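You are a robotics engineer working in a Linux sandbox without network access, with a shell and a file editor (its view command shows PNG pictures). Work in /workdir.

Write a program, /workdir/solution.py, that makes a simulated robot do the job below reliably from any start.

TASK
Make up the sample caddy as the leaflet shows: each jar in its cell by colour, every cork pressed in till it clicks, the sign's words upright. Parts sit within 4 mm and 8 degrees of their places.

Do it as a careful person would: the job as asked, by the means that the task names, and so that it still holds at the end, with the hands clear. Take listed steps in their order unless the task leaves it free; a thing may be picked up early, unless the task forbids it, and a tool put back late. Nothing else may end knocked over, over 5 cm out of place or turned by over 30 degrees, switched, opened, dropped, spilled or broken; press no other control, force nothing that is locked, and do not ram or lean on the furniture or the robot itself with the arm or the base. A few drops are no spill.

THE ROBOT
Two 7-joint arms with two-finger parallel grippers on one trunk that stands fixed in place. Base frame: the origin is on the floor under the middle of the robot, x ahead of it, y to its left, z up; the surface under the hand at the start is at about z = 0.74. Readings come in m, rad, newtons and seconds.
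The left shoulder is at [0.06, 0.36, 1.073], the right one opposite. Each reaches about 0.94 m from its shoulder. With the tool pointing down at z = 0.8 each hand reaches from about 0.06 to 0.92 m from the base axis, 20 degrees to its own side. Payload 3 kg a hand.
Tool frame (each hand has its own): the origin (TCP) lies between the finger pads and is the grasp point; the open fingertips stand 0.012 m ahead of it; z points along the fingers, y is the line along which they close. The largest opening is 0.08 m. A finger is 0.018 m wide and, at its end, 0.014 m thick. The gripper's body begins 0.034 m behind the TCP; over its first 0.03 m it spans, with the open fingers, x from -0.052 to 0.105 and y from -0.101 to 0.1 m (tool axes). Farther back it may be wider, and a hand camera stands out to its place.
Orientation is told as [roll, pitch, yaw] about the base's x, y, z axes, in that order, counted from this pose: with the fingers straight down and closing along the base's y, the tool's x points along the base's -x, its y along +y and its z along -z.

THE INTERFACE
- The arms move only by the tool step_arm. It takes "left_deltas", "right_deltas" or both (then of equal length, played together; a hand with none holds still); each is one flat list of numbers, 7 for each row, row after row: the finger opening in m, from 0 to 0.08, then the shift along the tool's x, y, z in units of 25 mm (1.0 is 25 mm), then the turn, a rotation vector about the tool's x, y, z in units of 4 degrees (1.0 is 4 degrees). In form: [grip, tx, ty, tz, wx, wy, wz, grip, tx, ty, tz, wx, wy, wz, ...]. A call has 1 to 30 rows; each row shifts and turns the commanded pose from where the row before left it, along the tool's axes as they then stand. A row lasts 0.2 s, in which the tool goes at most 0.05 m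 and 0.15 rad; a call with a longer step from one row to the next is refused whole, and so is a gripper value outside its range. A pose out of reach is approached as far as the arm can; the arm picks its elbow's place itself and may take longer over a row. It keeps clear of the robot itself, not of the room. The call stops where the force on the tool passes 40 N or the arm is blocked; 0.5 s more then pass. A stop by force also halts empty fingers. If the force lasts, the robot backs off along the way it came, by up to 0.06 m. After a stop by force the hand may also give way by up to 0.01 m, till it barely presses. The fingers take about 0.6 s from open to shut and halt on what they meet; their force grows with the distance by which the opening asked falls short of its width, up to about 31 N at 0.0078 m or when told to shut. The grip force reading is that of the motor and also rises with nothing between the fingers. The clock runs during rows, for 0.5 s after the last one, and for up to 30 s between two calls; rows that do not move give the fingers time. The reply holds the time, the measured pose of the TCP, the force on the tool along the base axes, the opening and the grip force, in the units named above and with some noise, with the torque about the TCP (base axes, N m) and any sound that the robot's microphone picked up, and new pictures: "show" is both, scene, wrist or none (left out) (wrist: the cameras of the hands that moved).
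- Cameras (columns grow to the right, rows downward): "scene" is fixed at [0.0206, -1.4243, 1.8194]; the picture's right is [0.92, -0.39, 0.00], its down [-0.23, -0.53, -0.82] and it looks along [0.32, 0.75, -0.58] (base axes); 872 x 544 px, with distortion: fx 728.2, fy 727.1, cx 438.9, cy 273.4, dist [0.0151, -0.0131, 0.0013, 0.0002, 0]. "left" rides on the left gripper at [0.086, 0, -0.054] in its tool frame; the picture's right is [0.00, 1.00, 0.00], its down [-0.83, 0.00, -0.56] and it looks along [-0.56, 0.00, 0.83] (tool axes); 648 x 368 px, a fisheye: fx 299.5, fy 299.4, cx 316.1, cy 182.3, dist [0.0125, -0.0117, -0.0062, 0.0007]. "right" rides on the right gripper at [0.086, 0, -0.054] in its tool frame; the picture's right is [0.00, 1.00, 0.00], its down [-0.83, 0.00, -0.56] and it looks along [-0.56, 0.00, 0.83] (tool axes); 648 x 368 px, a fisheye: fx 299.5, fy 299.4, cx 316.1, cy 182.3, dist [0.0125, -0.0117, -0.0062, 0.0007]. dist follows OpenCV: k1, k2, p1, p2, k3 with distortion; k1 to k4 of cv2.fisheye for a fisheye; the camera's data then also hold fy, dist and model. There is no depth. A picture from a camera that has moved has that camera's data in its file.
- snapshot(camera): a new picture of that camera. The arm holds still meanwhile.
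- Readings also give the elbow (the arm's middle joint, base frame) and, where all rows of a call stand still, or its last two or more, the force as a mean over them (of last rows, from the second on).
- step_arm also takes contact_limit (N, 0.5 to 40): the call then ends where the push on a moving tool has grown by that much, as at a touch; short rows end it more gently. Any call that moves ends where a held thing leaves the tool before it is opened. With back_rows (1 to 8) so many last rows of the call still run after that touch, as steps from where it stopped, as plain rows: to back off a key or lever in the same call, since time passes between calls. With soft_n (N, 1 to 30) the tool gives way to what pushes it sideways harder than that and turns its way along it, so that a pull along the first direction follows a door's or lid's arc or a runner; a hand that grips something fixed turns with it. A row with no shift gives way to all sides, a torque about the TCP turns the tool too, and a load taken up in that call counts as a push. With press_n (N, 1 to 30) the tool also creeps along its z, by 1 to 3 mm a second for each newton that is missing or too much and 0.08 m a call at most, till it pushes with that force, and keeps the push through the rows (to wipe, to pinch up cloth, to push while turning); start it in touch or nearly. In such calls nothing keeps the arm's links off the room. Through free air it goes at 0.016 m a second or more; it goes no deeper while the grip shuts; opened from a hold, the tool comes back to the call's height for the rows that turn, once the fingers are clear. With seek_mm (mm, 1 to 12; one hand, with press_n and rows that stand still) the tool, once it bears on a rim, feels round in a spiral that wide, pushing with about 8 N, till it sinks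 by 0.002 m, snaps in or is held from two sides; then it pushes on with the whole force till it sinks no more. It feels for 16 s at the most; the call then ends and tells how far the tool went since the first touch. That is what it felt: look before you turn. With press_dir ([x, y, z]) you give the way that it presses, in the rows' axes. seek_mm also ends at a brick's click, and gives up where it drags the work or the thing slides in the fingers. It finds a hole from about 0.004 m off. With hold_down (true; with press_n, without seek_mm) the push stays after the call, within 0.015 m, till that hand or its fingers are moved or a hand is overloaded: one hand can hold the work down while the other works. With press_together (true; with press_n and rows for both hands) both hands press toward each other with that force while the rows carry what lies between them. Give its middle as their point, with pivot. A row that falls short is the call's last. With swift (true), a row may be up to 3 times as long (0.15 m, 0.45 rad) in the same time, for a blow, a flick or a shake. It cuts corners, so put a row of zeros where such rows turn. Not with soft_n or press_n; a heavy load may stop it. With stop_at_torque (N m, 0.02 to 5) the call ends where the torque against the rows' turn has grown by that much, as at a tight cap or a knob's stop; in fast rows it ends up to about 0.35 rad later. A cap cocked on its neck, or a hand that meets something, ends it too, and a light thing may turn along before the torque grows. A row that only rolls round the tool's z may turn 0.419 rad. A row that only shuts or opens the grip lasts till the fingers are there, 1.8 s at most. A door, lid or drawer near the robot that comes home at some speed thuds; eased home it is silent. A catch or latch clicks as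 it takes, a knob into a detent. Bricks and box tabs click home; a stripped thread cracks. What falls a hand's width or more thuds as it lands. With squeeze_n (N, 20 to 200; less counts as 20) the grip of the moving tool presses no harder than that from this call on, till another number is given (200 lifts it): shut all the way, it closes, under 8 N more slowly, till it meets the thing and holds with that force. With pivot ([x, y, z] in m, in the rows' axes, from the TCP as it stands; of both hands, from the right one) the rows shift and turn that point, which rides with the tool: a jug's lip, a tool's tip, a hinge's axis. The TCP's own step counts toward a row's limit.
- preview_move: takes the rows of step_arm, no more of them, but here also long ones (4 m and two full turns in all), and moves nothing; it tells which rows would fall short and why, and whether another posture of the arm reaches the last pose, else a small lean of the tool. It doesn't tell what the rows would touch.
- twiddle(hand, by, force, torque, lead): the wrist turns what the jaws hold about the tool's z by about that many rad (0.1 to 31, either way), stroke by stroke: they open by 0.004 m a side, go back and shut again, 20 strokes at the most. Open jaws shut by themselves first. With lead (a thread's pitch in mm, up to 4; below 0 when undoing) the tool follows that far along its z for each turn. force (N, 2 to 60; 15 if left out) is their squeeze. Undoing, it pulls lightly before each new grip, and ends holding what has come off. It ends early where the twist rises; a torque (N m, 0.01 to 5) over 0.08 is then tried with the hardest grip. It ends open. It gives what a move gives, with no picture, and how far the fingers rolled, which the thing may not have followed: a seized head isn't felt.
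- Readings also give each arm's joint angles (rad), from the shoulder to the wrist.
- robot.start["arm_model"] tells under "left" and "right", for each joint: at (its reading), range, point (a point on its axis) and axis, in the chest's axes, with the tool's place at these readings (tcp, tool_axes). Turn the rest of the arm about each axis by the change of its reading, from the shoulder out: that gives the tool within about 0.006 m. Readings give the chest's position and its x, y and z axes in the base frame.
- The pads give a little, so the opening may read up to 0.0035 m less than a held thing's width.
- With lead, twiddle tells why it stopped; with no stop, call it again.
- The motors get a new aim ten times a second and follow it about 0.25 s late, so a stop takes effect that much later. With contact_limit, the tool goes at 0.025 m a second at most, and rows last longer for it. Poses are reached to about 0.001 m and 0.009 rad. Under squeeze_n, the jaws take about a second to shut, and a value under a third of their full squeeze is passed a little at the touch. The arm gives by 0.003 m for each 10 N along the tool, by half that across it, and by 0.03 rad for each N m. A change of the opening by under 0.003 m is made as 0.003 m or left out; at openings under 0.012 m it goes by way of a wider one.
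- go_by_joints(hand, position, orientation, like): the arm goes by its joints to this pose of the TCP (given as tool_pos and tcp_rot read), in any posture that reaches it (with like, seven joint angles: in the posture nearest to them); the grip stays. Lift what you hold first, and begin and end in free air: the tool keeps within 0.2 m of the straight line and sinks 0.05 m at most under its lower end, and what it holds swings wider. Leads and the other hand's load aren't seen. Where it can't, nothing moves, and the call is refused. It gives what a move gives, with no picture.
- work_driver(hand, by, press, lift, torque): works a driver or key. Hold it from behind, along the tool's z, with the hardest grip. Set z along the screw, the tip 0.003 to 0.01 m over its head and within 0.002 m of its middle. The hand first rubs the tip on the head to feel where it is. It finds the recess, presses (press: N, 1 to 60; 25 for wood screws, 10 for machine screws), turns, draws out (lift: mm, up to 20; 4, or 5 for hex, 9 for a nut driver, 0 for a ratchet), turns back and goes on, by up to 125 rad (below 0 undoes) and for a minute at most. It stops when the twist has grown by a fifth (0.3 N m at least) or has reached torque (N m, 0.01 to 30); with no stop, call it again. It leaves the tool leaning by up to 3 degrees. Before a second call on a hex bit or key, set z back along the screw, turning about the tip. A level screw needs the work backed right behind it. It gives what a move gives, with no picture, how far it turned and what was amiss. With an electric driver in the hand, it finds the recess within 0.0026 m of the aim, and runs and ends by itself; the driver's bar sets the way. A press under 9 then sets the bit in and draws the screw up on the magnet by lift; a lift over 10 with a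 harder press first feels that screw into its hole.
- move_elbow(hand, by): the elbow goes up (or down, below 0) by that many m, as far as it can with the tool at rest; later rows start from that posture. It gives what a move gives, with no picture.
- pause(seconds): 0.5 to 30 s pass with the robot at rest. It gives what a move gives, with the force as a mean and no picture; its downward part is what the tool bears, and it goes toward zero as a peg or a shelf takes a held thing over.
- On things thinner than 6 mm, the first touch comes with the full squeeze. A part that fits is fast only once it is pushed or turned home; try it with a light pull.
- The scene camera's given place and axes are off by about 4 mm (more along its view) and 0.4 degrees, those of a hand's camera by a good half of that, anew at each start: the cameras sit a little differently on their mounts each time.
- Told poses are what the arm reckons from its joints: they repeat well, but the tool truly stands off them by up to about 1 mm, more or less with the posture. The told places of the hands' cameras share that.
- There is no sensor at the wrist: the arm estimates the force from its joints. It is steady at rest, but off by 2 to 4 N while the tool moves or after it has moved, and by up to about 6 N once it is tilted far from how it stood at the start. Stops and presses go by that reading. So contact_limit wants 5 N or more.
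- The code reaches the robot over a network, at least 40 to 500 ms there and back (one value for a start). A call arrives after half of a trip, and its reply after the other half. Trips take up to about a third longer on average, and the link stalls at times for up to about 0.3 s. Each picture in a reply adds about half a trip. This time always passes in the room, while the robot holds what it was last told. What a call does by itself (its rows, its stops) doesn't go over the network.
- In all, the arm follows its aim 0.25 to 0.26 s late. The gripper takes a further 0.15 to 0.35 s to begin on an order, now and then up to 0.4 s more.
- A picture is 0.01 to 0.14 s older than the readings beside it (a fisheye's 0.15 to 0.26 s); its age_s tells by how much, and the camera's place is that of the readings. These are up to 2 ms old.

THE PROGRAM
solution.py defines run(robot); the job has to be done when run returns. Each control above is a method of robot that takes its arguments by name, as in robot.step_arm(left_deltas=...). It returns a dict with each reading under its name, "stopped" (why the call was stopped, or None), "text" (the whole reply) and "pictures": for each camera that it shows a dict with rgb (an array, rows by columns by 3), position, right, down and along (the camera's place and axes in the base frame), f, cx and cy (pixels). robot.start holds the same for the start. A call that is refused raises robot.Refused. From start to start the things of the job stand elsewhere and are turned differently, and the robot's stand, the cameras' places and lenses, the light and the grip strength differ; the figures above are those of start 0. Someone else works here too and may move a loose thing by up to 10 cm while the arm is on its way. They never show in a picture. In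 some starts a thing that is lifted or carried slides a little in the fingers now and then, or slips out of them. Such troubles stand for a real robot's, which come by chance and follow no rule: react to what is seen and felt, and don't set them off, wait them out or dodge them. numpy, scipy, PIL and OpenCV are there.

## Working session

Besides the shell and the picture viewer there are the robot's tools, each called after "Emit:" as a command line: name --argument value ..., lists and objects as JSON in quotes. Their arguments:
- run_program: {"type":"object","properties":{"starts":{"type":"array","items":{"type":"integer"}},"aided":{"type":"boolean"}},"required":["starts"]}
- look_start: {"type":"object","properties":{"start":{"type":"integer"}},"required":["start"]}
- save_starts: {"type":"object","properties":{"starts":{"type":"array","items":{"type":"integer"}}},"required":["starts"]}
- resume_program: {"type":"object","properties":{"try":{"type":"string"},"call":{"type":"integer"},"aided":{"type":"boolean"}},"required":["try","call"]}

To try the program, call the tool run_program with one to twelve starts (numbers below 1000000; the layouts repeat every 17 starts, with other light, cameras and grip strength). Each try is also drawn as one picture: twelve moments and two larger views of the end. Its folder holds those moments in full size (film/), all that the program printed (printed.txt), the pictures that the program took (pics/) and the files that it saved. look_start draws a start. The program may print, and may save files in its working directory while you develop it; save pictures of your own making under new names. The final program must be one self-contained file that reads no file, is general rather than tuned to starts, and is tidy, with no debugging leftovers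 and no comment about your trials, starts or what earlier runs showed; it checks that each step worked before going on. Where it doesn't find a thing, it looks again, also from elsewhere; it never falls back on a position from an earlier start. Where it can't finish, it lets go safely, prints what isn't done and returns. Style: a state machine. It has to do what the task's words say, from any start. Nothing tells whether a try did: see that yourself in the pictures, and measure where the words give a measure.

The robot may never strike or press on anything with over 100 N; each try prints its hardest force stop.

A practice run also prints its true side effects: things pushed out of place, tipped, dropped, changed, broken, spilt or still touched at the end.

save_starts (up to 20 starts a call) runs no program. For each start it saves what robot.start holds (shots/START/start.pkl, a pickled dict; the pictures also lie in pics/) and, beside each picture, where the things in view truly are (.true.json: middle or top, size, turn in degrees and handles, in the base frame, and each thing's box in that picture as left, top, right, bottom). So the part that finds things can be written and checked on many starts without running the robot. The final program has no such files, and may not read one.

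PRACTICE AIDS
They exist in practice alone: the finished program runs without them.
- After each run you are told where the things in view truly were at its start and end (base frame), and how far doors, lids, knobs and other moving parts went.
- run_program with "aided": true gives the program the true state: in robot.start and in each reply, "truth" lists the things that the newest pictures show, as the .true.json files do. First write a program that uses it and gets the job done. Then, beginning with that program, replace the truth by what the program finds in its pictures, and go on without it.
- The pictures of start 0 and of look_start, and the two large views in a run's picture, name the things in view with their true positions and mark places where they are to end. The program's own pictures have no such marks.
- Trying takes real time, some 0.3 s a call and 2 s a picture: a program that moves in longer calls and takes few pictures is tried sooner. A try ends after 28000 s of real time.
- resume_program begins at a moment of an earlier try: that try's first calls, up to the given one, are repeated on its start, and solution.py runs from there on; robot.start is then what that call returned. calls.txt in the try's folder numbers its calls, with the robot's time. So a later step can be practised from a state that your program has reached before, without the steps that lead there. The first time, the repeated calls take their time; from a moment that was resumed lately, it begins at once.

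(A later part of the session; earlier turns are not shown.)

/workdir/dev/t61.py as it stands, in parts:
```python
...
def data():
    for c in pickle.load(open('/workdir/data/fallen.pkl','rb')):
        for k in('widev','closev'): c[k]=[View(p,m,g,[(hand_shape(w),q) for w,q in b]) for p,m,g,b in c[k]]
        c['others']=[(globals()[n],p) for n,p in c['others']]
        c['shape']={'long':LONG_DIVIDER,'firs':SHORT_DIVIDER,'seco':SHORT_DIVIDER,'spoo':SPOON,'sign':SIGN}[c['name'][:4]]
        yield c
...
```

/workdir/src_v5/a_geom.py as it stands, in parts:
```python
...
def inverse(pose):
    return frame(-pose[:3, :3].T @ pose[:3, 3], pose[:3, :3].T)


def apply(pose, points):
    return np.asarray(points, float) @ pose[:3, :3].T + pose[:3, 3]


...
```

```bash
cd /workdir; cat src/j_job.py
```

```text
# ------------------------------------------------------------------ the job

class State(enum.Enum):
    """Each state is run by the method of Job that bears its name."""
    SURVEY = enum.auto()
    BRING_CADDY = enum.auto()
    CALIBRATE = enum.auto()
    FETCH_RACK = enum.auto()
    LIFT_SIGN = enum.auto()
    CHOOSE = enum.auto()
    FIND = enum.auto()
    PICK_CORK = enum.auto()
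    MAKE_WAY = enum.auto()
    TAKE = enum.auto()
    STAND_UP = enum.auto()
    INSERT = enum.auto()
    PRESS = enum.auto()
    CHECK = enum.auto()
    RETURN_RACK = enum.auto()
    RECOVER = enum.auto()
    GIVE_UP = enum.auto()
    FINISH = enum.auto()
    END = enum.auto()


class Job(Worker):
    WORK_SPOT = (0.40, 0.02)
    RACK_WITHIN = 0.845
    PATIENCE = 10
    TIME_LIMIT = 3000

    def __init__(self, robot):
        super().__init__(robot)
        self.part, self.arm = None, self.right
        self.rack_trail, self.surveys = [], 0
        self.resume, self.troubles, self.given_up = None, collections.Counter(), set()

    def run(self):
        state = State.SURVEY
        while state is not State.END:
            try:
                state = getattr(self, state.name.lower())()
            except Trouble as trouble:
                state = self.after(trouble, state)

    def after(self, trouble, state):
        """The state that follows a trouble."""
        if state in (State.SURVEY, State.BRING_CADDY, State.CALIBRATE):
            self.resume = State.SURVEY
        elif state in (State.FETCH_RACK, State.LIFT_SIGN, State.RETURN_RACK):
            self.resume = state
        elif state is not State.RECOVER:
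            self.resume = State.CHOOSE
        self.troubles[self.resume, self.part] += 1
        if self.troubles[self.resume, self.part] <= self.PATIENCE:
            return State.RECOVER
        print(f"Giving up: {trouble}.")
        return State.GIVE_UP if self.resume is State.CHOOSE and state is not State.GIVE_UP else State.FINISH

    def holder(self, thing):
        return next((arm for arm in self.rig.arms if arm.load is thing), None)

    def idle_arm(self, point):
        """Of the hands that are empty, the one whose shoulder is nearest to a point."""
        return min(self.rig.arms, key=lambda arm: (arm.load is not None, np.linalg.norm(arm.shoulder - point)))

    def usual_arms(self, thing):
        """Jars stand on the left and all else on the right."""
        return (self.left, self.right) if thing.shape is JAR else (self.right, self.left)

    # ---- making ready

    def survey(self):
        scene = self.scene
        scene.overview = views = self.look_over(self.surveys)
        self.surveys += 1
        scene.area = find_table(views)
        if scene.area is None:
            raise Trouble("the table is not seen")
        (rack_score, rack), (board_score, board) = find_boards(views, scene.area)
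        caddy_score, caddy = find_caddy(views, scene.area)
        if rack_score < 0.45 or caddy_score < 0.55:
            raise Trouble("the caddy or the rack is not seen")
        scene.set_rack(rack)
        scene.set_caddy(caddy)
        self.rack_trail = [origin(rack)]
        scene.room = [(room_shape(scene.area), np.eye(4))]
        scene.see_leaflet(views)
        scene.boards = [board] if board_score > 0.4 else []
        for jar in scene.jars.values():
            scene.see_jar(jar, views)
        return State.BRING_CADDY

    def work_place(self):
        """A free place for the caddy near the middle, not close under a shoulder and well away from jars that lie."""
        scene = self.scene
        for room in ((0.08, 0.125), (0.072, 0.108)):
            spots = free_spots(scene.overview, (0.30, 0.56, -0.36, 0.36), room, self.WORK_SPOT)
            if len(spots):
                cost = np.linalg.norm(spots[:, :2] - self.WORK_SPOT, axis=1)
                for arm in self.rig.arms:
                    cost += 3 * np.maximum(0, 0.39 - np.linalg.norm((spots - arm.shoulder)[:, :2], axis=1))
                for jar in scene.jars.values():
                    if jar.sure and angle(jar.pose[:3, 2], Z) > 40:
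                        cost += 2 * np.maximum(0, 0.14 - CADDY.distance(apply(turn(Z, 90), jar.centre - spots)))
                return frame(spots[cost.argmin()]) @ turn(Z, -90)
        raise Trouble("there is no room for the caddy")

    def bring_caddy(self):
        """Sets the caddy down where both hands reach it, with the sign's slot at the back."""
        scene, caddy = self.scene, self.scene.caddy
        if (abs(wrapped(heading(caddy.pose[:3, 0]) + 90)) < 10 and origin(caddy.pose)[0] < 0.47
                and abs(origin(caddy.pose)[1]) < 0.15):
            return State.CALIBRATE
        goal = self.work_place()
        options = []
        for arm, wall, flip, tilt in itertools.product(self.rig.arms, (-0.060, 0.0525), (0, 180), (0, 15, -15)):
            grip = face_grip((0.008, wall, CADDY_TOP - 0.008), flip, tilt)
            if arm.reaches(goal @ grip) and self.can_grasp(arm, caddy.pose @ grip, 0.05, caddy):
                options.append((-abs(tilt) - 100 * max(0.68, arm.stretch(caddy.pose @ grip))
                                - 0.01 * abs(arm.wrist_turn(goal @ grip)), (arm, grip)))
        if not options:
            raise Trouble("the caddy offers no grip")
        arm, grip = best(options)[1]
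        self.make_room(arm)
        arm.opening = 0.05
        scene.see_caddy(self.fly(arm, backed(caddy.pose @ grip, 0.09), look=True))
        self.close_on(arm, caddy, caddy.pose @ grip, (0.006, 0.028))
        start, end = arm.aim, goal @ inverse(arm.hold)
        across = moved(start, origin(goal) - origin(caddy.pose))
        for height in (0.042, 0.08):
            route = [moved(pose, height * Z) for pose in (start, across, end)]
            if min(gap((CADDY, pose @ arm.hold), scene.bodies(caddy)) for pose in arm.way(route, 0.02)) > 0.008:
                break
        arm.creep(route[0], 30)
        arm.go(*route[1:], moved(end, 0.012 * Z), step=0.025)
        arm.creep(moved(end, -0.001 * Z), 14)
        arm.release(0.05)
        arm.go(backed(arm.aim))
        scene.set_caddy(goal)
        return State.CALIBRATE

    def calibrate(self):
        """Each camera learns how it sits on its hand, from three looks at the caddy."""
        scene, caddy = self.scene, self.scene.caddy
        for arm in sorted(self.rig.arms, key=lambda each: np.linalg.norm(origin(each.aim) - caddy.centre)):
            self.make_room(arm)
            arm.opening = 0.08
            views = []
            for yaw in (150, 75, -10):
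                views += self.fly(arm, looking_at(apply(caddy.pose, (0, 0, CADDY_TOP)), -yaw * arm.outward, 0.17), True)
            rough = settle(CADDY, caddy.pose, views, 0.012, (-3, 0, 3))[1]
            mount, pose = fit_mount(CADDY, rough, views)
            if min(match(CADDY, pose, [view])[0] for view in views) < 0.72:
                raise Trouble("the looks at the caddy disagree")
            arm.mount = mount
            scene.set_caddy(pose)
        return State.FETCH_RACK

    def fetch_rack(self):
        """Draws the rack near if the sign stands out of reach."""
        spot = origin(self.scene.rack.pose)
        if spot[0] > self.RACK_WITHIN:
            self.slide_rack([np.r_[self.RACK_WITHIN - 0.01, spot[1:]]])
        return State.LIFT_SIGN

    def lift_sign(self):
        """The sign stands in the way of a hand that takes the dividers, so it is picked up early."""
        sign = self.scene.sign
        if sign.in_rack is not None:
            self.make_room(self.right)
            self.take_from_rack(sign, sign_grip(self.right.outward), PLATE_WIDTHS)
            self.draw_out(self.right, 0.035)
        return State.CHOOSE

    # ---- a part's way into the caddy

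    def choose(self):
        waiting = (part for part in self.scene.parts if part.stage is not Stage.DONE and part not in self.given_up)
        self.part = part = next(waiting, None)
        if part is None:
            return State.RETURN_RACK
        if self.rig.reply["time_s"] > self.TIME_LIMIT:
            return State.GIVE_UP
        if self.holder(part):
            self.arm = self.holder(part)
            return State.INSERT
        if part.stage is not Stage.LOOSE:
            return State.PRESS
        if part.sure or part.in_rack is not None:
            return State.TAKE
        return State.PICK_CORK if part.shape is CORK and part.pose is None and self.scene.loose_corks else State.FIND

    def find(self):
        """Looks for the part: first about the place where it was, then over the table, each time from elsewhere."""
        scene, part = self.scene, self.part
        if part.pose is not None:
            spot, part.pose = np.r_[part.centre[:2], TABLE + 0.02], None
            arm = self.idle_arm(spot)
            self.make_room(arm)
            arm.opening = 0.08
            views = self.look_about(arm, spot)
        else:
            arm = self.usual_arms(part)[part.searches % 3 == 2]
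            self.free(arm)
            part.searches += 1
            views = self.look_over_side(arm, part.searches - 1)
        if part.shape is JAR:
            scene.see_jar(part, views)
        elif part.shape is CORK:
            scene.see_corks(views)
        if not part.sure and not (part.shape is CORK and scene.loose_corks):
            raise Trouble(f"the {part.name} is not found")
        return State.CHOOSE

    def pick_cork(self):
        """Any cork fits any jar, so the likeliest one that is plain to grip comes next."""
        corks = self.scene.loose_corks
        cork = next((cork for arm, cork in itertools.product(self.usual_arms(self.part), corks)
                     if self.round_grip(arm, cork)), corks[0])
        corks.remove(cork)
        self.part.seen_at(cork.pose)
        return State.TAKE

    def make_way(self):
        """Gets at a jar or a cork that is far off or hemmed in, if need be by sliding the rack aside."""
        scene, part = self.scene, self.part
        self.arm = arm = min(self.rig.arms, key=lambda each: np.linalg.norm(each.shoulder - part.centre))
        self.free(arm)
        views = self.look_about(arm, part.centre, 0.2)
        scene.see_leaflet(views)
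        scene.see_round(part, views)
        part.hard_grips += 1
        in_the_way = not self.round_grip(arm, part) and (
            scene.on_rack(part) or part.hard_grips > 1 or not self.cramped_grip(arm, part))
        if in_the_way and (trail := self.way_for_rack(arm, part)):
            start = origin(scene.rack.pose)
            riders = [thing for thing in (part, *scene.loose_corks) if scene.on_rack(thing)]
            self.rack_trail += [start, trail[0]]
            self.slide_rack(trail)
            for thing in riders:
                thing.pose = moved(thing.pose, origin(scene.rack.pose) - start)
            self.free(arm)
        self.take_round(arm, part)
        return State.STAND_UP

    def take(self):
        scene, part = self.scene, self.part
        part.insertions = 0
        if part.in_rack is not None:
            self.arm = arm = self.right
            self.free(arm)
            if part is scene.spoon:
                self.take_from_rack(part, face_grip((0, 0, 0.094), 180), (0.002, 0.013))
            else:
                self.take_from_rack(part, face_grip((0, 0, 0.037), 180), PLATE_WIDTHS)
            self.draw_out(arm, 0.035 if part is scene.spoon else 0.02)
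        elif part.shape in (JAR, CORK):
            arm = next((each for each in self.usual_arms(part) if self.round_grip(each, part)), None)
            if arm is None:
                return State.MAKE_WAY
            self.arm = arm
            self.free(arm)
            self.take_round(arm, part)
            if angle(part.pose[:3, 2], Z) > 12:
                return State.STAND_UP
        else:
            arm, grasp = self.arm, part.pose @ face_grip((0, 0, part.shape.height - 0.003), 180)
            arm.opening = 0.02
            self.fly(arm, backed(grasp))
            self.close_on(arm, part, grasp, (0.001, 0.013))
            self.draw_out(arm, 0.035)
        return State.INSERT

    def stand_up(self):
        """A jar or a cork that is held aslant is set down, to be taken anew from above."""
        self.set_down(self.arm)
        self.part.set_downs += 1
        if self.part.set_downs > 3:
            raise Trouble(f"the {self.part.name} does not stand up")
        return State.TAKE

    def insert(self):
        scene, arm, part = self.scene, self.arm, self.part
        self.make_room(arm)
        if part.shape is CORK:
            part.seat = inverse(scene.caddy.pose) @ scene.jars[part.colour].pose @ ON_JAR
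        seat = self.seat_of(arm, part)
        if seat is None or (part.shape in (JAR, CORK) and part.insertions > 1):
            return State.STAND_UP
        if part.shape in DIVIDERS and part.insertions:
            self.square_up(arm, part)
        home = self.hover(arm, part, seat)
        part.insertions, part.presses, self.rig.clicked = part.insertions + 1, 0, False
        if part is scene.sign:
            self.start_in_slot(arm, part, home)
        else:
            self.line_up(arm, moved(home, part.entry * Z))
        self.sink(arm, part, home)
        arm.release(arm.width + 0.01)
        part.stage = Stage.PUT_IN
        arm.go(moved(arm.aim, 0.05 * Z))
        return State.PRESS

    def press(self):
        """Dividers and corks are pressed home; the other parts sink by their weight."""
        part = self.part
        if part.stage is Stage.PUT_IN and part.shape in (*DIVIDERS, CORK):
            part.presses += 1
            height = self.tamp(self.arm, part, 30 if part.shape is CORK else 10 * part.presses)
            part.pose = moved(self.scene.caddy.pose @ part.seat, height * Z)
            if height < -0.004:
                part.stage = Stage.LOOSE
                raise part.missed("is not in its place")
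            if height > 0.0025 or (part.shape is CORK and not self.rig.clicked and part.presses < 3):
                part.stage = Stage.PUT_IN if part.presses < 3 else Stage.LOOSE
                raise Trouble(f"the {part.name} is not home")
        part.stage = Stage.PRESSED
        return State.CHECK

    def check(self):
        """Looks whether the part sits in its place."""
        scene, arm, part = self.scene, self.arm, self.part
        arm.opening = 0.08
        part.pose = scene.caddy.pose @ part.seat
        for yaws in ((-40, -20, 0), (20, 40, 0), (-90, -110, -70)):
            views = self.look_at(arm, part.centre, [yaw * arm.outward for yaw in yaws], 0.17)
            scene.see_caddy(views)
            score, pose = settle(part.shape, part.pose, views, 0.004, others=scene.near(part))
            if score > 0.45:
                part.pose, part.stage = pose, Stage.DONE
                return State.CHOOSE
        part.stage = Stage.LOOSE
        raise part.missed("is not in its place")

    # ---- troubles, and the end

    def recover(self):
        """Gets the hands clear, and looks anew for the caddy or the rack if they have moved."""
        scene = self.scene
        for arm in self.rig.arms:
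            if arm.load in (scene.caddy, scene.rack):
                arm.creep(moved(arm.aim, Z * (TABLE - lowest([arm.load.body]) - 0.002)), 14)
                arm.release(0.032)
            if origin(arm.aim)[2] < 0.93:
                arm.creep(moved(arm.aim, 0.05 * Z), 25)
        if self.resume is not State.SURVEY:
            for thing, height, update in ((scene.caddy, TABLE, scene.set_caddy), (scene.rack, BOARD, scene.set_rack)):
                if not thing.sure:
                    arm = self.idle_arm(thing.centre)
                    self.make_room(arm)
                    score, pose = scan(thing.shape, levelled(thing.pose, height), self.look_about(arm, thing.centre))
                    if score < 0.35:
                        raise Trouble(f"the {thing.name} is not found")
                    update(pose)
        return self.resume

    def give_up(self):
        """Leaves a part out, and a jar's cork with it, and goes on with the rest."""
        self.given_up |= {self.part} | {cork for cork in self.scene.corks if cork.colour == self.part.colour}
        if self.holder(self.part):
            self.set_down(self.holder(self.part))
        return State.CHOOSE

    def return_rack(self):
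        if np.linalg.norm(self.rack_trail[0] - origin(self.scene.rack.pose)) > 0.02:
            self.slide_rack(self.rack_trail[::-1])
        return State.FINISH

    def finish(self):
        missing = [part.name for part in self.scene.parts if part.stage is not Stage.DONE]
        if missing:
            print("Not done:", ", ".join(missing))
        for arm in self.rig.arms:
            with contextlib.suppress(Trouble):
                if arm.load:
                    self.set_down(arm)
                self.park(arm)
        return State.END


def run(robot):
    Job(robot).run()
```

```bash
cd /workdir; cat dev/x4.py dev/drop.py dev/fresh.py dev/t61.py dev/build.sh
```

```text
def run(robot):
    j=_fresh(robot,'019_start120'); s=j.scene
    s.caddy.seen_at(shift(.400,.0175,TABLE)@turn(Z,-90.2)); s.rack.seen_at(shift(.835,-.122,BOARD)@turn(Z,-90))
    for f in (t_pinch,t_sign,t_spoon):
        try: f(j)
        except Exception: log(traceback.format_exc())
def touch(arm,g,axis=Z):
    arm.go(moved(g,.010*axis)); arm.creep(moved(g,-.003*axis),7,.004); log('touch %.1f'%((origin(arm.pose)-origin(g))[2]*1000))
def t_pinch(j):
    arm=j.right; near=[(.657,-.107,.749)]
    def T(tag): log('  TRUE',tag,_tr(j,'short',near[0]))
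    P=shift(.657,-.107,BOARD)@turn(Z,-96)
    g=P@shift(0,0,FINGERTIPS)@turn(Z,180)@turn(Y,180)
    arm.opening=.05; d=moved(g,.003*Z)@turn(Z,90)
    arm.go(moved(arm.aim,.05*Z),moved(d,.1*Z),moved(d,.02*Z),look=True); T('start')
    touch(arm,d); j.rig.play({arm:[arm.aim]*2+arm.way([arm.aim,moved(arm.aim,-.03*X)],.012,.06)},press_n=8); T('dragged')
    g=placed(g,np.r_[_tr(j,'short',near[0])[0][:2],origin(g)[2]]); arm.opening=.048; arm.go(moved(arm.aim,.03*Z),moved(g,.03*Z),look=True); T('left')
    touch(arm,g)
    arm.jaws(0); T('pinched')
    arm.go(moved(arm.aim,.06*Z),look=True); T('lifted')
    if arm.width<.03: return
    C=j.scene.caddy.pose; near[0]=apply(C,(.09,0,.06))
    g=C@shift(.098-.006,0,CADDY_TOP+FINGERTIPS)@turn(Z,90)@turn(Y,180)
    if not arm.reaches(g) or arm.effort(g)>arm.effort(g@turn(Z,180)): g=g@turn(Z,180)
    arm.go(moved(arm.aim,.05*Z),moved(g,.06*Z),moved(g,.02*Z),look=True); T('over caddy')
    touch(arm,g); arm.jaws(.048); arm.go(moved(arm.aim,.06*Z),look=True); T('laid')
    c=np.array(_tr(j,'short',near[0])[0])
    L=shift(c[0],c[1],TABLE+CADDY_TOP+.0015)@turn(Z,-90.2+90)@turn(X,90)@shift(0,0,-.02)
    log('plate frame',_f(L[:3,1]),_f(L[:3,2]))
    scoop(j,arm,L,.04,50,T)
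def scoop(j,arm,L,H,beta,T,w=.03):
    opts=[face_grip((0,0,H-.002),f) for f in (0,180)]
    grip=min(opts,key=lambda q: arm.effort(L@turn(X,-beta)@q)+9*(not arm.reaches(L@turn(X,-beta)@q)))
    G=L@turn(X,-beta)@grip; side=np.sign((G[:3,1])@(L@turn(X,-beta))[:3,1])
    def tool(th,depth,under=0):
        E=apply(L@turn(X,-th),(0,-.0015,H))
        return placed(G,E)@shift(0,side*(w/2-under),depth-FINGERTIPS)
    arm.opening=w; start=tool(0,.008,.003)
    log('lowest %.1f'%(1000*(lowest(arm.bodies(start,w))-TABLE)),'reach',arm.reaches(start),arm.stretch(start))
    arm.go(backed(start,.06),look=True); arm.go(backed(start,.02)); arm.creep(start); T('under')
    end=beta-math.degrees(w/2/H)*.7
    for th in np.linspace(0,end,4)[1:]:
        arm.go(tool(th,.008+.006*th/end),step=.005); T(th)
    arm.go(G,step=.005); T('G'); arm.jaws(0); T('shut')
    arm.go(moved(G,.03*Z),tool_pose(origin(G)+.06*Z,heading(-G[:3,0])),look=True); T('upright'); log('tcp',_f(origin(arm.pose),4))
    up=tool_pose((.55,-.42,.80),heading(-G[:3,0])); arm.go(moved(arm.aim,.05*Z),moved(up,.1*Z),up); arm.jaws(.08); j.park(arm)
def t_sign(j):
    arm=j.left
    def T(tag): log('  TRUE',tag,_tr(j,'sign'))
    g=tool_pose((.39,.388,TABLE+.003+FINGERTIPS),-60); arm.opening=.06
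    arm.go(moved(g,.1*Z),moved(g,.02*Z),look=True); T('start'); touch(arm,g)
    to=tool_pose((.40,.1155+.0575+.03,origin(arm.aim)[2]),0)
    j.rig.play({arm:[arm.aim]*2+arm.way([arm.aim,to],.012,.06)},press_n=8); T('dragged')
    arm.go(moved(arm.aim,.05*Z),look=True); T('left')
    c=np.array(_tr(j,'sign')[0]); H=.115
    S=shift(c[0],.1155,TABLE)
    rho=3
    def tool(back,up): return S@shift(0,back,up)@turn(X,rho)@turn(Z,-90)@turn(Y,180)@shift(.009,0,-FINGERTIPS)
    log('tool x',_f(tool(0,0)[:3,0]),_f(tool(0,0)[:3,2],2),arm.reaches(tool(.14,0)),arm.wrist_turn(tool(.14,0)))
    b=c[1]+.0575-.1155; arm.opening=.06
    j.fly(arm,tool(b+.006,.03)); touch(arm,tool(b+.006,0)); off=inverse(tool(b+.006,0))@arm.aim
    r=H-.003
    arm.go(tool(r,0)@off,step=.004); T('at stop'); log('caddy',_tr(j,'caddy'))
    for th in (5,12,25,40,55,70,85,92,100):
        a=math.radians(th); r=np.interp(th,(0,40,70,85),(H-.003,H-.007,H-.004,H-.002)); back=np.interp(th,(40,70),(0,.004))
        arm.go(tool(r*math.cos(a)+.002*math.sin(a)-back,r*math.sin(a))@off,step=.004,look=th in (25,70,100)); T(th)
        if th>=12 and abs(_tr(j,'sign')[1]-90)<2: break
    log('caddy',_tr(j,'caddy'))
    arm.go(moved(arm.aim,.05*Z),look=True); T('up'); j.park(arm); T('parked')
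def t_spoon(j):
    s=j.scene; sp=s.spoon
    def T(tag): log('  TRUE',tag,_tr(j,'spoon'))
    P=shift(.398,-.128,.745)@turn(Z,-169)@turn(Y,90)@shift(0,0,-.0545); sp.in_rack=None; sp.seen_at(P)
    arm=j.right; g=P@face_grip((-.007,0,.06),0,-90); g=min((g,g@turn(Z,180)),key=lambda q:abs(arm.wrist_turn(q))); arm.opening=.024
    j.fly(arm,moved(g,.05*Z),look=True); touch(arm,g); arm.jaws(0); T('shut'); hold=inverse(arm.pose)@P
    P=shift(.44,-.25,.745)@turn(Z,-100)@turn(Y,90)@shift(0,0,-.0545); g=P@inverse(hold)
    arm.go(moved(arm.aim,.05*Z),moved(g,.05*Z),moved(g,.01*Z),look=True); arm.creep(g,7); arm.jaws(.024); arm.go(moved(arm.aim,.05*Z),look=True); T('moved')
    sp.seen_at(P)
    g=P@face_grip((-.0098,0,.068),0,-45)
    log('reach',[(a.reaches(g),a.stretch(g),a.wrist_turn(g),a.reaches(backed(g))) for a in j.rig.arms])
    arm.opening=.024
    j.fly(arm,moved(g,.08*Z),look=True); T('start'); touch(arm,g); arm.jaws(0); T('shut')
    arm.take(sp,inverse(arm.pose)@P); arm.go(moved(arm.aim,.08*Z),look=True); T('lifted')
    seats=[sp.seat@turn(Z,a) for a in (90,-90)]
    log([(a.reaches(s.caddy.pose@q@inverse(arm.hold)),a.fits(s.caddy.pose@q@inverse(arm.hold),j.fixtures(sp))) for a in [arm] for q in seats])
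    sp.seat=min(seats,key=lambda q:arm.effort(s.caddy.pose@q@inverse(arm.hold))+9*(not arm.reaches(s.caddy.pose@q@inverse(arm.hold))))
    j.arm=arm; j.part=sp; j.insert(); j.check(); T('end')
# ---- dev: forced drops.  _DROPS: {part name: rows of free flight after the grip at which it falls}
_DROPS={}; _flown=collections.Counter()
_play0=Rig.play
def _let_fall(rig,arm,way):
    log('  FORCED DROP',arm.load.name,len(way))
    rows=arm.rows(way)
    for k in range(max(0,len(way)-2),len(way)): rows[7*k]=0.012
    thing=arm.load; del _DROPS[thing.name]
    rig.call(rig.robot.step_arm,{arm:way},**{arm.side+'_deltas':rows})
    _play0(rig,{arm:[arm.aim]})
def _play_drop(rig,ways,look=False,**o):
    for arm,way in ways.items():
        if arm.load and arm.load.name in _DROPS and not o and len(way)>3:
            left=_DROPS[arm.load.name]-_flown[arm.load.name]; _flown[arm.load.name]+=len(way)
            if left<=len(way): _let_fall(rig,arm,way[:min(30,max(1,left))])
    return _play0(rig,ways,look,**o)
Rig.play=_play_drop
def _rng(robot): return np.random.default_rng(int(abs(robot.start['left_tool_pos'][0]*1e4+robot.start['pictures']['left']['f']*1e3)))
# ---- dev: a Job for resume_program experiments, built from a recorded start, with the truth for a scene
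import re
def _fresh(robot,run,upto=4):
    _LOG[0]=open('log.txt','w'); now=robot.start
    with open('/workdir/runs/'+run+'/log.pkl','rb') as f: first=unpack(pickle.load(f)[2])
    rec=Rec(robot); rec.start=first; j=Job(rec); _J[0]=j; j.rig.reply=now
    side=None
    for l in open('/workdir/runs/'+run+'/log.txt'):
        m=re.search(r'play (\w) ',l)
        if m: side={'l':j.left,'r':j.right}[m.group(1)]
        m=re.search(r'mount \[(.*?)\] \[(.*?)\]',l)
        if m: side.mount=frame(np.array(m.group(1).split(),float)/1000,rotation(np.radians(np.array(m.group(2).split(),float))))
    for arm in j.rig.arms: arm.aim=arm.pose
    j.scene.area=(.24,1,-.6,.7); j.scene.room=[(room_shape(j.scene.area),np.eye(4))]
    return j
def _tr(j,key,near=None):
    tr=[t for t in j.rig.reply.get('truth',[]) if key in t['name']]
    if not tr: return None
    t=min(tr,key=lambda t:0 if near is None else np.linalg.norm(np.subtract(t['centre'],near)))
    return t['centre'],t['tilt'],t['yaw'],t['foot_top_z']
exec(open('/workdir/dev/t60.py').read().split("if __name__")[0])
def tpose_of(t,shape,sign=1):
    return shift(*t['centre'])@turn(Z,t['yaw'])@turn(X,sign*t['tilt'])@shift(0,0,-shape.height/2)
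def build():
    out=[]
    for c in cases():
        if not c['close']: continue
        wide=pics(c['run'],c['wide']); close=pics(c['run'],c['close']); L=_cache['L']; T={}
        for l in L[:c['close']+1]:
            for t in l[2].get('truth',[]):
                if t['name']=='sample caddy': T['caddy']=t
        first={t['name']:t for l in L[:5] for t in l[2].get('truth',[])}
        log=open('/workdir/runs/'+c['run']+'/log.txt').read().split('DATA '+c['name']+' wide')[0]
        m=[m for m in re.finditer(r'settle [\d.]+ \[(\S+) (\S+) 748.0\] tilt 0.0 yaw (\S+)',log)][-1]
        others=[(CADDY,shift(*T['caddy']['centre'][:2],TABLE)@turn(Z,T['caddy']['yaw'])),(RACK,shift(float(m.group(1))/1e3,float(m.group(2))/1e3,BOARD)@turn(Z,float(m.group(3))))]
        now=L[c['close']][2]['truth']+L[c['wide']][2]['truth']; seen=[]
        for t in now:
            if 'divider' in t['name'] and t['tilt']<2 and not any(np.linalg.norm(np.subtract(t['centre'],s))<.005 for s in seen+[c['truth']['centre']]):
                sh=LONG_DIVIDER if 'long' in t['name'] else SHORT_DIVIDER; others.append((sh,tpose_of(t,sh))); seen.append(t['centre'])
        def pk(v): return (v.picture,inverse(v.told)@v.camera,v.gains,[(round(1000*2*(s.boxes[3][:,1].max()*-1)),p) for s,p in v.blockers])
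        names={CADDY:'CADDY',RACK:'RACK',LONG_DIVIDER:'LONG_DIVIDER',SHORT_DIVIDER:'SHORT_DIVIDER'}
        out.append(dict(c,widev=[pk(v) for v in wide],closev=[pk(v) for v in close],others=[(names[s],p) for s,p in others]))
    pickle.dump(out,open('/workdir/data/fallen.pkl','wb'))
def data():
    for c in pickle.load(open('/workdir/data/fallen.pkl','rb')):
        for k in('widev','closev'): c[k]=[View(p,m,g,[(hand_shape(w),q) for w,q in b]) for p,m,g,b in c[k]]
        c['others']=[(globals()[n],p) for n,p in c['others']]
        c['shape']={'long':LONG_DIVIDER,'firs':SHORT_DIVIDER,'seco':SHORT_DIVIDER,'spoo':SPOON,'sign':SIGN}[c['name'][:4]]
        yield c
def err(c,pose):
    t=c['truth']; s=c['shape']; d=(apply(pose,s.centre)-t['centre'])*1000
    yaw=heading(pose[:3,0]) if s is not SPOON else heading(pose[:3,2])+90
    return 'd [%5.1f %5.1f %5.1f] tilt %3.0f/%3d yaw %4.1f top>%4.0f'%(*d,angle(pose[:3,2],Z),t['tilt'],wrapped(2*(yaw-t['yaw']))/2,heading(pose[:3,2]))
if __name__=='__main__':
    if sys.argv[1]=='build': build()
    else:
        k,n=map(int,sys.argv[2].split('/'))
        for i,c in enumerate(data()):
            if i%n!=k or not re.search(sys.argv[1],c['run'][-3:]+c['name']): continue
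            t0=time.process_time(); s,p=find_fallen(c['shape'],c['spot'],c['widev'],c['others']); t1=time.process_time()
            s2,p2=fit_fallen(c['shape'],p,c['closev'],c['others'])
            print(c['run'][-3:],c['name'][:5],'%.2f'%s,err(c,p),'| %.2f'%s2,err(c,p2),'%.0fs'%(t1-t0),flush=True)
#!/bin/bash
cd /workdir; cat src/[a-z]_*.py > solution.py
if [ "$1" != final ]; then cat dev/rec.py >> solution.py; grep -v -e '^sys.path.insert' -e '^from rec import' dev/hook.py >> solution.py; fi
if [ -n "$2" ]; then cat $2 >> solution.py; fi
python3 -m py_compile solution.py && wc -l solution.py
```

```bash
cd /workdir; cat dev/t60.py | head -60; cat > /tmp/a.py <<'E'
exec(open('/workdir/dev/t61.py').read().rsplit('if __name__',1)[0])
for i,c in enumerate(data()):
    t=c['truth']; C=c['others'][0][1]; R=c['others'][1][1]
    print(i,c['run'][-3:],c['name'][:6],t['centre'],'tilt',t['tilt'],'yaw',t['yaw'],'z',t['foot_top_z'],'caddy',np.round(apply(inverse(C),t['centre'])[:2]*1000),'rack',np.round(apply(inverse(R),t['centre'])[:2]*1000),'off',np.round((t['centre']-c['spot'])[:2]*1000))
E
python3 /tmp/a.py; nproc
```

```text
exec(open('/workdir/dev/vz.py').read())
import ast
def cases(pattern='019_start*'):
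    out=[]
    for d in sorted(glob.glob('/workdir/runs/'+pattern)):
        run=os.path.basename(d); wide=None
        for l in open(d+'/log.txt'):
            m=re.search(r'DATA (.*) wide (\d+) (\d+) spot \[(.*?)\] (.*)',l)
            if m:
                out.append(dict(run=run,name=m.group(1),wide=int(m.group(3)),spot=np.array(m.group(4).split(),float),truth=ast.literal_eval(m.group(5)),close=None))
            m=re.search(r'DATA (.*) close (\d+) (.*)',l)
            if m: out[-1].update(close=int(m.group(2)),truth=ast.literal_eval(m.group(3)))
    return out
_cache={}
def pics(run,n):
    if _cache.get('run')!=run: _cache.update(run=run,L=loadn(run),M=mounts_of(run))
    L=_cache['L']; idx=[i for i in range(n+1) if L[i][2].get('pictures')][-2:]
    return [views_of(L[i][2],_cache['M'])[0] for i in idx]
if __name__=='__main__':
    ims=[]
    for c in cases():
        if sys.argv[1] in c['name'] and c['close']:
            for v in pics(c['run'],c['close']):
                u=v.project(np.array([c['truth']['centre']]))[0]
                im=cv2.getRectSubPix(np.clip(v.rgb[:,:,::-1]*1.2,0,255).astype(np.uint8),(300,230),(float(u[0]),float(max(u[1],115))))
                im=cv2.rotate(im,cv2.ROTATE_180); cv2.putText(im,c['run'][-3:]+' '+c['name'][:5],(3,15),0,.5,(0,255,255),1); ims.append(im)
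    while len(ims)%6: ims.append(ims[0]*0)
    cv2.imwrite('/workdir/v/a.png',np.vstack([np.hstack(ims[i:i+6]) for i in range(0,len(ims),6)]))
0 120 long d [0.489, -0.019, 0.741] tilt 90 yaw -89.0 z [0.74, 0.743] caddy [36. 88.] rack [-102. -347.] off [-12. -11.]
1 120 first  [0.657, -0.107, 0.749] tilt 90 yaw -96.0 z [0.748, 0.751] caddy [124. 256.] rack [ -14. -178.] off [  4. -14.]
2 120 spoon [0.398, -0.128, 0.745] tilt 90 yaw -79.0 z [0.739, 0.751] caddy [145.  -3.] rack [   7. -437.] off [-26. -47.]
3 120 sign [0.39, 0.388, 0.741] tilt 90 yaw -60.0 z [0.74, 0.743] caddy [-371.  -11.] rack [-509. -445.] off [-82.  19.]
4 121 second [0.745, -0.172, 0.768] tilt 4 yaw -90.0 z [0.748, 0.788] caddy [271. 346.] rack [ -1. -91.] off [ 26. -19.]
5 121 spoon [0.845, -0.291, 0.753] tilt 90 yaw 68.0 z [0.747, 0.759] caddy [390. 446.] rack [118.  10.] off [88.  8.]
6 121 sign [0.389, 0.385, 0.741] tilt 90 yaw -60.0 z [0.74, 0.743] caddy [-286.  -10.] rack [-559. -445.] off [-81.  16.]
7 122 long d [0.596, -0.076, 0.759] tilt 90 yaw -96.0 z [0.748, 0.77] caddy [100. 198.] rack [-101. -241.] off [ 6. -7.]
8 122 first  [0.561, -0.09, 0.758] tilt 93 yaw -124.0 z [0.747, 0.769] caddy [114. 163.] rack [ -87. -274.] off [  4. -24.]
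9 122 spoon [0.647, -0.246, 0.753] tilt 90 yaw -118.0 z [0.747, 0.76] caddy [270. 249.] rack [  68. -189.] off [-8. -9.]
10 122 sign [0.391, 0.38, 0.741] tilt 90 yaw -60.0 z [0.74, 0.743] caddy [-356.   -7.] rack [-558. -442.] off [-79.  12.]
11 123 long d [0.636, -0.097, 0.749] tilt 90 yaw -71.0 z [0.748, 0.751] caddy [122. 234.] rack [ -78. -200.] off [ 11. -12.]
12 123 first  [0.641, -0.145, 0.752] tilt 90 yaw -99.0 z [0.751, 0.754] caddy [170. 238.] rack [ -30. -195.] off [ 11. -25.]
13 123 spoon [0.645, -0.251, 0.753] tilt 90 yaw -121.0 z [0.747, 0.76] caddy [276. 240.] rack [  75. -193.] off [-44.   7.]
14 123 sign [0.392, 0.38, 0.741] tilt 90 yaw -60.0 z [0.74, 0.743] caddy [-359.   -2.] rack [-559. -439.] off [-77.  11.]
15 124 sign [0.739, -0.193, 0.79] tilt 90 yaw -90.0 z [0.788, 0.791] caddy [214. 337.] rack [-31. -98.] off [-35.  -6.]
16 124 spoon [0.677, -0.304, 0.753] tilt 90 yaw -132.0 z [0.747, 0.76] caddy [325. 275.] rack [  80. -159.] off [-19.  -3.]
17 126 long d [0.753, -0.254, 0.765] tilt 32 yaw -89.0 z [0.748, 0.783] caddy [279. 352.] rack [-18. -80.] off [ 27. -30.]
18 126 first  [0.594, -0.147, 0.746] tilt 97 yaw -161.0 z [0.74, 0.752] caddy [172. 193.] rack [-128. -234.] off [14. -4.]
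19 126 spoon [0.748, -0.347, 0.765] tilt 90 yaw 69.0 z [0.758, 0.772] caddy [372. 347.] rack [ 75. -84.] off [20. 23.]
20 126 sign [0.498, 0.449, 0.741] tilt 90 yaw -60.0 z [0.74, 0.743] caddy [-424.   97.] rack [-727. -316.] off [26. 81.]
21 128 long d [0.488, -0.053, 0.741] tilt 90 yaw -90.0 z [0.74, 0.743] caddy [70. 88.] rack [-220. -346.] off [  2. -18.]
22 128 second [0.726, -0.27, 0.761] tilt 90 yaw -89.0 z [0.76, 0.763] caddy [287. 326.] rack [  -1. -110.] off [-20.   1.]
23 128 spoon [0.682, -0.388, 0.753] tilt 90 yaw -106.0 z [0.748, 0.759] caddy [405. 282.] rack [ 117. -154.] off [-48. -19.]
24 130 sign [0.573, -0.092, 0.747] tilt 90 yaw -93.0 z [0.74, 0.754] caddy [115. 172.] rack [-127. -263.] off [-44.   0.]
25 130 spoon [0.621, -0.247, 0.753] tilt 90 yaw -120.0 z [0.747, 0.76] caddy [270. 220.] rack [  28. -216.] off [-15.   2.]
26 131 sign [0.609, -0.097, 0.749] tilt 90 yaw -90.0 z [0.748, 0.751] caddy [119. 206.] rack [ -77. -228.] off [-56.  -2.]
27 131 spoon [0.593, -0.195, 0.753] tilt 90 yaw -121.0 z [0.747, 0.76] caddy [217. 190.] rack [  20. -244.] off [-31.  18.]
28 133 sign [0.562, -0.058, 0.749] tilt 90 yaw -92.0 z [0.748, 0.751] caddy [167. 163.] rack [ -66. -275.] off [-35. -13.]
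29 133 spoon [0.633, -0.162, 0.753] tilt 90 yaw -122.0 z [0.747, 0.76] caddy [271. 234.] rack [  39. -203.] off [-32.  19.]
30 135 sign [0.788, -0.163, 0.792] tilt 40 yaw -89.0 z [0.748, 0.837] caddy [180. 350.] rack [-11. -47.] off [ 21. -20.]
31 135 spoon [0.401, -0.133, 0.745] tilt 90 yaw -59.0 z [0.739, 0.752] caddy [150. -37.] rack [ -45. -433.] off [-29. -68.]
2
```

```bash
cd /workdir; cat dev/x2.py dev/hook.py dev/vz.py dev/ed.py dev/show.sh
```

```text
def _true_near(j,key,spot):
    tr=[t for t in j.rig.reply.get('truth',[]) if key in t['name'] and t['tilt']>3 and t['centre'][2]<.88]
    return min(tr,key=lambda t:np.linalg.norm(np.subtract(t['centre'],spot))) if tr else None
def _inspect(j,part,key):
    j.resume=State.CHOOSE; j.recover()
    spot=np.r_[part.centre[:2],TABLE+.02]; arm=j.idle_arm(spot); j.make_room(arm); arm.opening=.08
    j.look_about(arm,spot); n=j.rig.robot.n
    t=_true_near(j,key,spot); log('DATA',part.name,'wide',n-1,n,'spot',_f(spot,3),t)
    if t:
        j.look_about(arm,np.array(t['centre']),.17); log('DATA',part.name,'close',j.rig.robot.n,_true_near(j,key,t['centre']))
def run(robot):
    _LOG[0]=open('log.txt','w'); j=Job(Rec(robot)); _J[0]=j; s=j.scene; rng=_rng(robot)
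    try:
        j.survey(); j.bring_caddy(); j.calibrate(); j.fetch_rack(); j.lift_sign()
        if rng.random()<.5:
            _DROPS['sign']=int(rng.integers(2,9))
            try: j.free(j.right)
            except Trouble: _inspect(j,s.sign,'sign')
            order=[s.spoon]
        else: order=[s.dividers[0],s.dividers[int(rng.integers(1,3))],s.spoon]
        for part in order:
            j.part=part
            try:
                j.take(); _DROPS[part.name]=int(rng.integers(2,7) if rng.random()<.7 else rng.integers(7,14)); j.insert()
            except Trouble:
                _inspect(j,part,part.name.split()[-1] if part is s.spoon else ' '.join(part.name.split()[-2:]))
        if j.left.load:
            _DROPS['sign']=0
            try: _let_fall(j.rig,j.left,[j.left.aim])
            except Trouble: _inspect(j,s.sign,'sign')
    except Exception: log(traceback.format_exc()); print('EXC',traceback.format_exc().splitlines()[-1][:200])
# ---- dev hook (appended to the program while developing)
import sys, os, time, traceback
sys.path.insert(0,'/workdir/dev')
from rec import Rec
_RESUME=None; _LOG=[None]; _T0=time.process_time(); _J=[None]
def log(*a):
    j=_J[0]; r=j.rig.robot if j else None
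    s='[%3d %5.1f c%.0f] '%(getattr(r,'n',0), j.rig.reply['time_s'] if j else 0, time.process_time()-_T0)+' '.join(str(x) for x in a)
    _LOG[0].write(s+'\n'); _LOG[0].flush()
def _f(v,n=1): return '['+' '.join('%.*f'%(n,x) for x in np.ravel(v))+']'
def _p(P): return 'None' if P is None else _f(origin(P)*1000)+' tilt %.1f yaw %.1f'%(angle(P[:3,2],Z),heading(P[:,0]))
def _true(thing):
    j=_J[0]; key={'caddy':'caddy','jar':'jar','cork':'cork','spoon':'spoon','sign':'sign','divider':'divider'}
    k=[v for kk,v in key.items() if kk in thing.name.split(' of ')[0]]
    tr=[t for t in j.rig.reply.get('truth',[]) if k and k[0] in t['name']]
    if not tr: return ''
    t=min(tr,key=lambda t:np.linalg.norm(thing.centre-t['centre'])); d=(thing.centre-t['centre'])*1000
    return ' | vs truth %s tilt %s yaw %s'%(_f(d),t['tilt'],t['yaw']) if np.linalg.norm(d)<40 else ''
def _wrap(owner,name,after=None,before=None):
    f=getattr(owner,name) if not isinstance(owner,dict) else owner[name]
    def g(*a,**k):
        c=before(*a,**k) if before else None
        r=f(*a,**k)
        if after: after(r,c,*a,**k)
        return r
    if isinstance(owner,dict): owner[name]=g
    else: setattr(owner,name,g)
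def _play(r,c,rig,ways,look=False,**o):
    t=rig.reply; ex=[l for l in t['text'].split('\n') if not l.startswith(('time_s','left_','right_','chest','left joints','right joints','pictures','stops so far'))]
    for arm,w in ways.items():
        log('  play',arm.side[0],len(w),'L' if look else '',{k:v for k,v in o.items() if k!='press_dir'} or '',_f(origin(arm.pose)*1000),'err',_f((origin(arm.pose)-origin(arm.aim))*1000),_f(np.degrees(rotation_vector(arm.pose[:3,:3]@arm.aim[:3,:3].T)),2),'w %.1f'%(arm.width*1000),'F',t[arm.side+'_ft_force'],'j3 %.1f'%arm.joints[2],_true(arm.load) if arm.load else '')
    ex=[l[:110].replace('the force on the tool changed by as much as was asked;','TOUCH').split(' the commanded pose')[0] for l in ex if l]
    if ex: log('    TEXT',ex)
_wrap(Rig,'play',_play)
_wrap(globals(),'settle',lambda r,c,shape,pose,*a,**k: log('    settle %.2f'%r[0],_p(r[1]),'moved',_f((origin(r[1])-origin(pose))*1000)))
_wrap(globals(),'find_round',lambda r,c,*a,**k: log('    round %.2f'%r[0],_p(r[1])))
_wrap(globals(),'fit_mount',lambda r,c,*a,**k: log('    mount',_f(origin(r[0])*1000,2),_f(np.degrees(rotation_vector(r[0][:3,:3])),2),_p(r[1])))
_wrap(globals(),'find_corks',lambda r,c,*a,**k: [log('    cork %.2f'%s,_p(P)) for s,P in r])
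def _sl(r,c,j,arm,views,*a,**k):
    d=inverse(c); h=inverse(arm.pose)@r; t=Thing(arm.load.name,arm.load.shape,r); log('  see_load',len(views),t.name,'score %.2f'%match(*t.body,views,others=j.near(arm.load))[0],'slid',_f((apply(h,t.shape.centre)-apply(c,t.shape.centre))*1000),_f(np.degrees(rotation_vector((h@d)[:3,:3]))),_true(t),'| was',_true(arm.load)[11:])
_wrap(Scene,'see_load',_sl,lambda j,arm,*a,**k: arm.hold)
_wrap(Scene,'see_round',lambda r,c,j,t,*a,**k: log('  see_round',t.name,r,_p(t.pose),_true(t)))
_wrap(Job,'cramped_grip',lambda r,c,j,arm,t: log('  cramped',r and ('lean %.0f>%.0f st %.3f open %.0f ends %d'%(angle((t.pose@r[0])[:3,2],-Z),heading((t.pose@r[0])[:3,2]),arm.stretch(t.pose@r[0]),r[1]*1000,by_its_ends(r[0])))))
_wrap(Job,'way_for_rack',lambda r,c,j,*a: log('  way_for_rack',r and _f((r[-1]-origin(j.scene.rack.pose))*1000)))
_wrap(Scene,'see_caddy',lambda r,c,j,*a,**k: log('  see_caddy',_true(j.caddy)))
_wrap(Arm,'swivel_to',lambda r,c,a,s: log('  swivel',a.side,'%.2f -> %.2f got %.2f'%(c,s,a.joints[2]),_f((origin(a.pose)-origin(a.aim))*1000)),lambda a,s:a.joints[2])
for _n in ('tamp','pass_sign','sink','watch','start_in_slot','square_up','set_down','slide_rack'):
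    if hasattr(Job,_n): _wrap(Job,_n,lambda r,c,*a,_n=_n,**k: log('  <',_n,r if _n=='tamp' else ''),lambda *a,_n=_n,**k: log('  >',_n))
for _s in State:
    _n=_s.name.lower()
    if hasattr(Job,_n) and _n!='choose': _wrap(Job,_n,None,lambda j,_n=_n: log('==',_n,j.part.name if j.part else ''))
Job.TIME_LIMIT=1700
_ti=Trouble.__init__
def _tinit(s,*a): log('TROUBLE',*a); _ti(s,*a)
Trouble.__init__=_tinit
def run(robot,logfile='log.txt'):
    _LOG[0]=open(logfile,'w')
    j=Job(Rec(robot,_RESUME) if logfile=='log.txt' else robot); _J[0]=j
    try: j.run()
    except Exception:
        log(traceback.format_exc()); print('EXC',traceback.format_exc().splitlines()[-1][:200])
    log('END')
import sys,glob,os,time
sys.path.insert(0,'/workdir'); sys.path.insert(0,'/workdir/dev')
os.environ['OPENBLAS_NUM_THREADS']='1'
for f in sorted(glob.glob('/workdir/src/[a-z]_*.py')): exec(compile(open(f).read(),f,'exec'))
from rec import load,unpack
from mont import mont
np.set_printoptions(precision=4,suppress=True,linewidth=160)
def tpose(r,h): return frame(r[h+'_tool_pos'],Rotation.from_euler('xyz',r[h+'_tcp_rot']).as_matrix()@np.diag([-1.,1,-1]))
GAINS={'left':np.ones(3,np.float32),'right':np.ones(3,np.float32)}
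def views_of(r,mounts=None):
    r=unpack(r); bl=[(hand_shape(round(r[h+'_gripper_width']*1000)),tpose(r,h)) for h in ('left','right')]
    out=[]
    for h in ('left','right'):
        if h in (r.get('pictures') or {}):
            v=View(r['pictures'][h],np.eye(4) if mounts is None else mounts[h],GAINS[h],bl); v.side=h; v.tool=tpose(r,h); out.append(v)
    return out
def draw(view,things,scale=2,crop=None,gain=1.3,others=(),rot=True):
    im=cv2.resize(np.clip(view.rgb[:,:,::-1]*gain,0,255).astype(np.uint8),None,fx=scale,fy=scale,interpolation=cv2.INTER_CUBIC)
    allp=[]
    for shape,pose in things:
        px=view.edges_of(shape,pose,others)[1]; allp.append(px)
        for u in px: cv2.circle(im,tuple(int(x*16) for x in (u+.5)*scale-.5),12,(255,255,0),-1,16,4)
    if crop:
        c=view.project(apply(things[0][1],things[0][0].centre)[None])[0]
        w,h=crop if isinstance(crop,tuple) else (crop,crop)
        im=cv2.getRectSubPix(im,(int(w*scale),int(h*scale)),tuple(float(x) for x in np.round(c*scale)))
    return cv2.rotate(im,cv2.ROTATE_180) if rot else im
def truths(L,i=None):
    out={}
    for l in (L[:5] if i is None else [L[i]]):
        for t in l[2].get('truth',[]):
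            if not any(n==t['name'] and np.linalg.norm(np.subtract(c,t['centre']))<.01 for n,c in out): out[(t['name'],tuple(t['centre']))]=t
    return list(out.values())
def ortho(view,z,xr,yr,res=.001,gain=1.2):
    xs=np.arange(xr[1],xr[0],-res); ys=np.arange(yr[1],yr[0],-res)
    P=np.stack(np.meshgrid(xs,ys,[z],indexing='ij'),-1)[:,:,0]
    return np.clip(sample(view.rgb[:,:,::-1].copy(),view.project(P))*gain,0,255).astype(np.uint8)
import pickle
def loadn(run,upto=10**9):
    out=[]
    with open('/workdir/runs/'+run+'/log.pkl','rb') as f:
        while len(out)<=upto:
            try: l=pickle.load(f)
            except EOFError: break
            if 'refused' not in l[2]: out.append(l)
    for h in GAINS: GAINS[h]=white_balance(unpack(out[0][2])['pictures'][h])
    return out
import re
def mounts_of(run):
    """mounts from the log (order of calibration read from the preceding play line)"""
    L=open('/workdir/runs/'+run+'/log.txt').read().split('\n'); M={}; side=None
    for l in L:
        m=re.search(r'play (\w) ',l)
        if m: side={'l':'left','r':'right'}[m.group(1)]
        m=re.search(r'mount \[(.*?)\] \[(.*?)\]',l)
        if m: M[side]=frame(np.array(m.group(1).split(),float)/1000,rotation(np.radians(np.array(m.group(2).split(),float))))
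    return M
def sub(f,a,b,n=1):
    f=f if f.startswith('/') else '/workdir/src/'+[x for x in __import__('os').listdir('/workdir/src') if x.startswith(f)][0]
    s=open(f).read(); assert s.count(a)>=1,(f,a); assert n==0 or s.count(a)==1,('many',f,a); open(f,'w').write(s.replace(a,b))
def between(f,a,b,new):
    f='/workdir/src/'+[x for x in __import__('os').listdir('/workdir/src') if x.startswith(f)][0]
    s=open(f).read(); i=s.index(a); k=s.index(b,i+1); open(f,'w').write(s[:i]+new+s[k:])
cut -c1-${2:-170} /workdir/runs/$1*/log.txt | sed 's/^\[ *\([0-9]*\) [^]]*\]/\1/' | sed 's/err \[[^]]*\] \[[^]]*\]//; s/j3 [-0-9.]*//' | grep -v -e '^ ' -e TEXT
```

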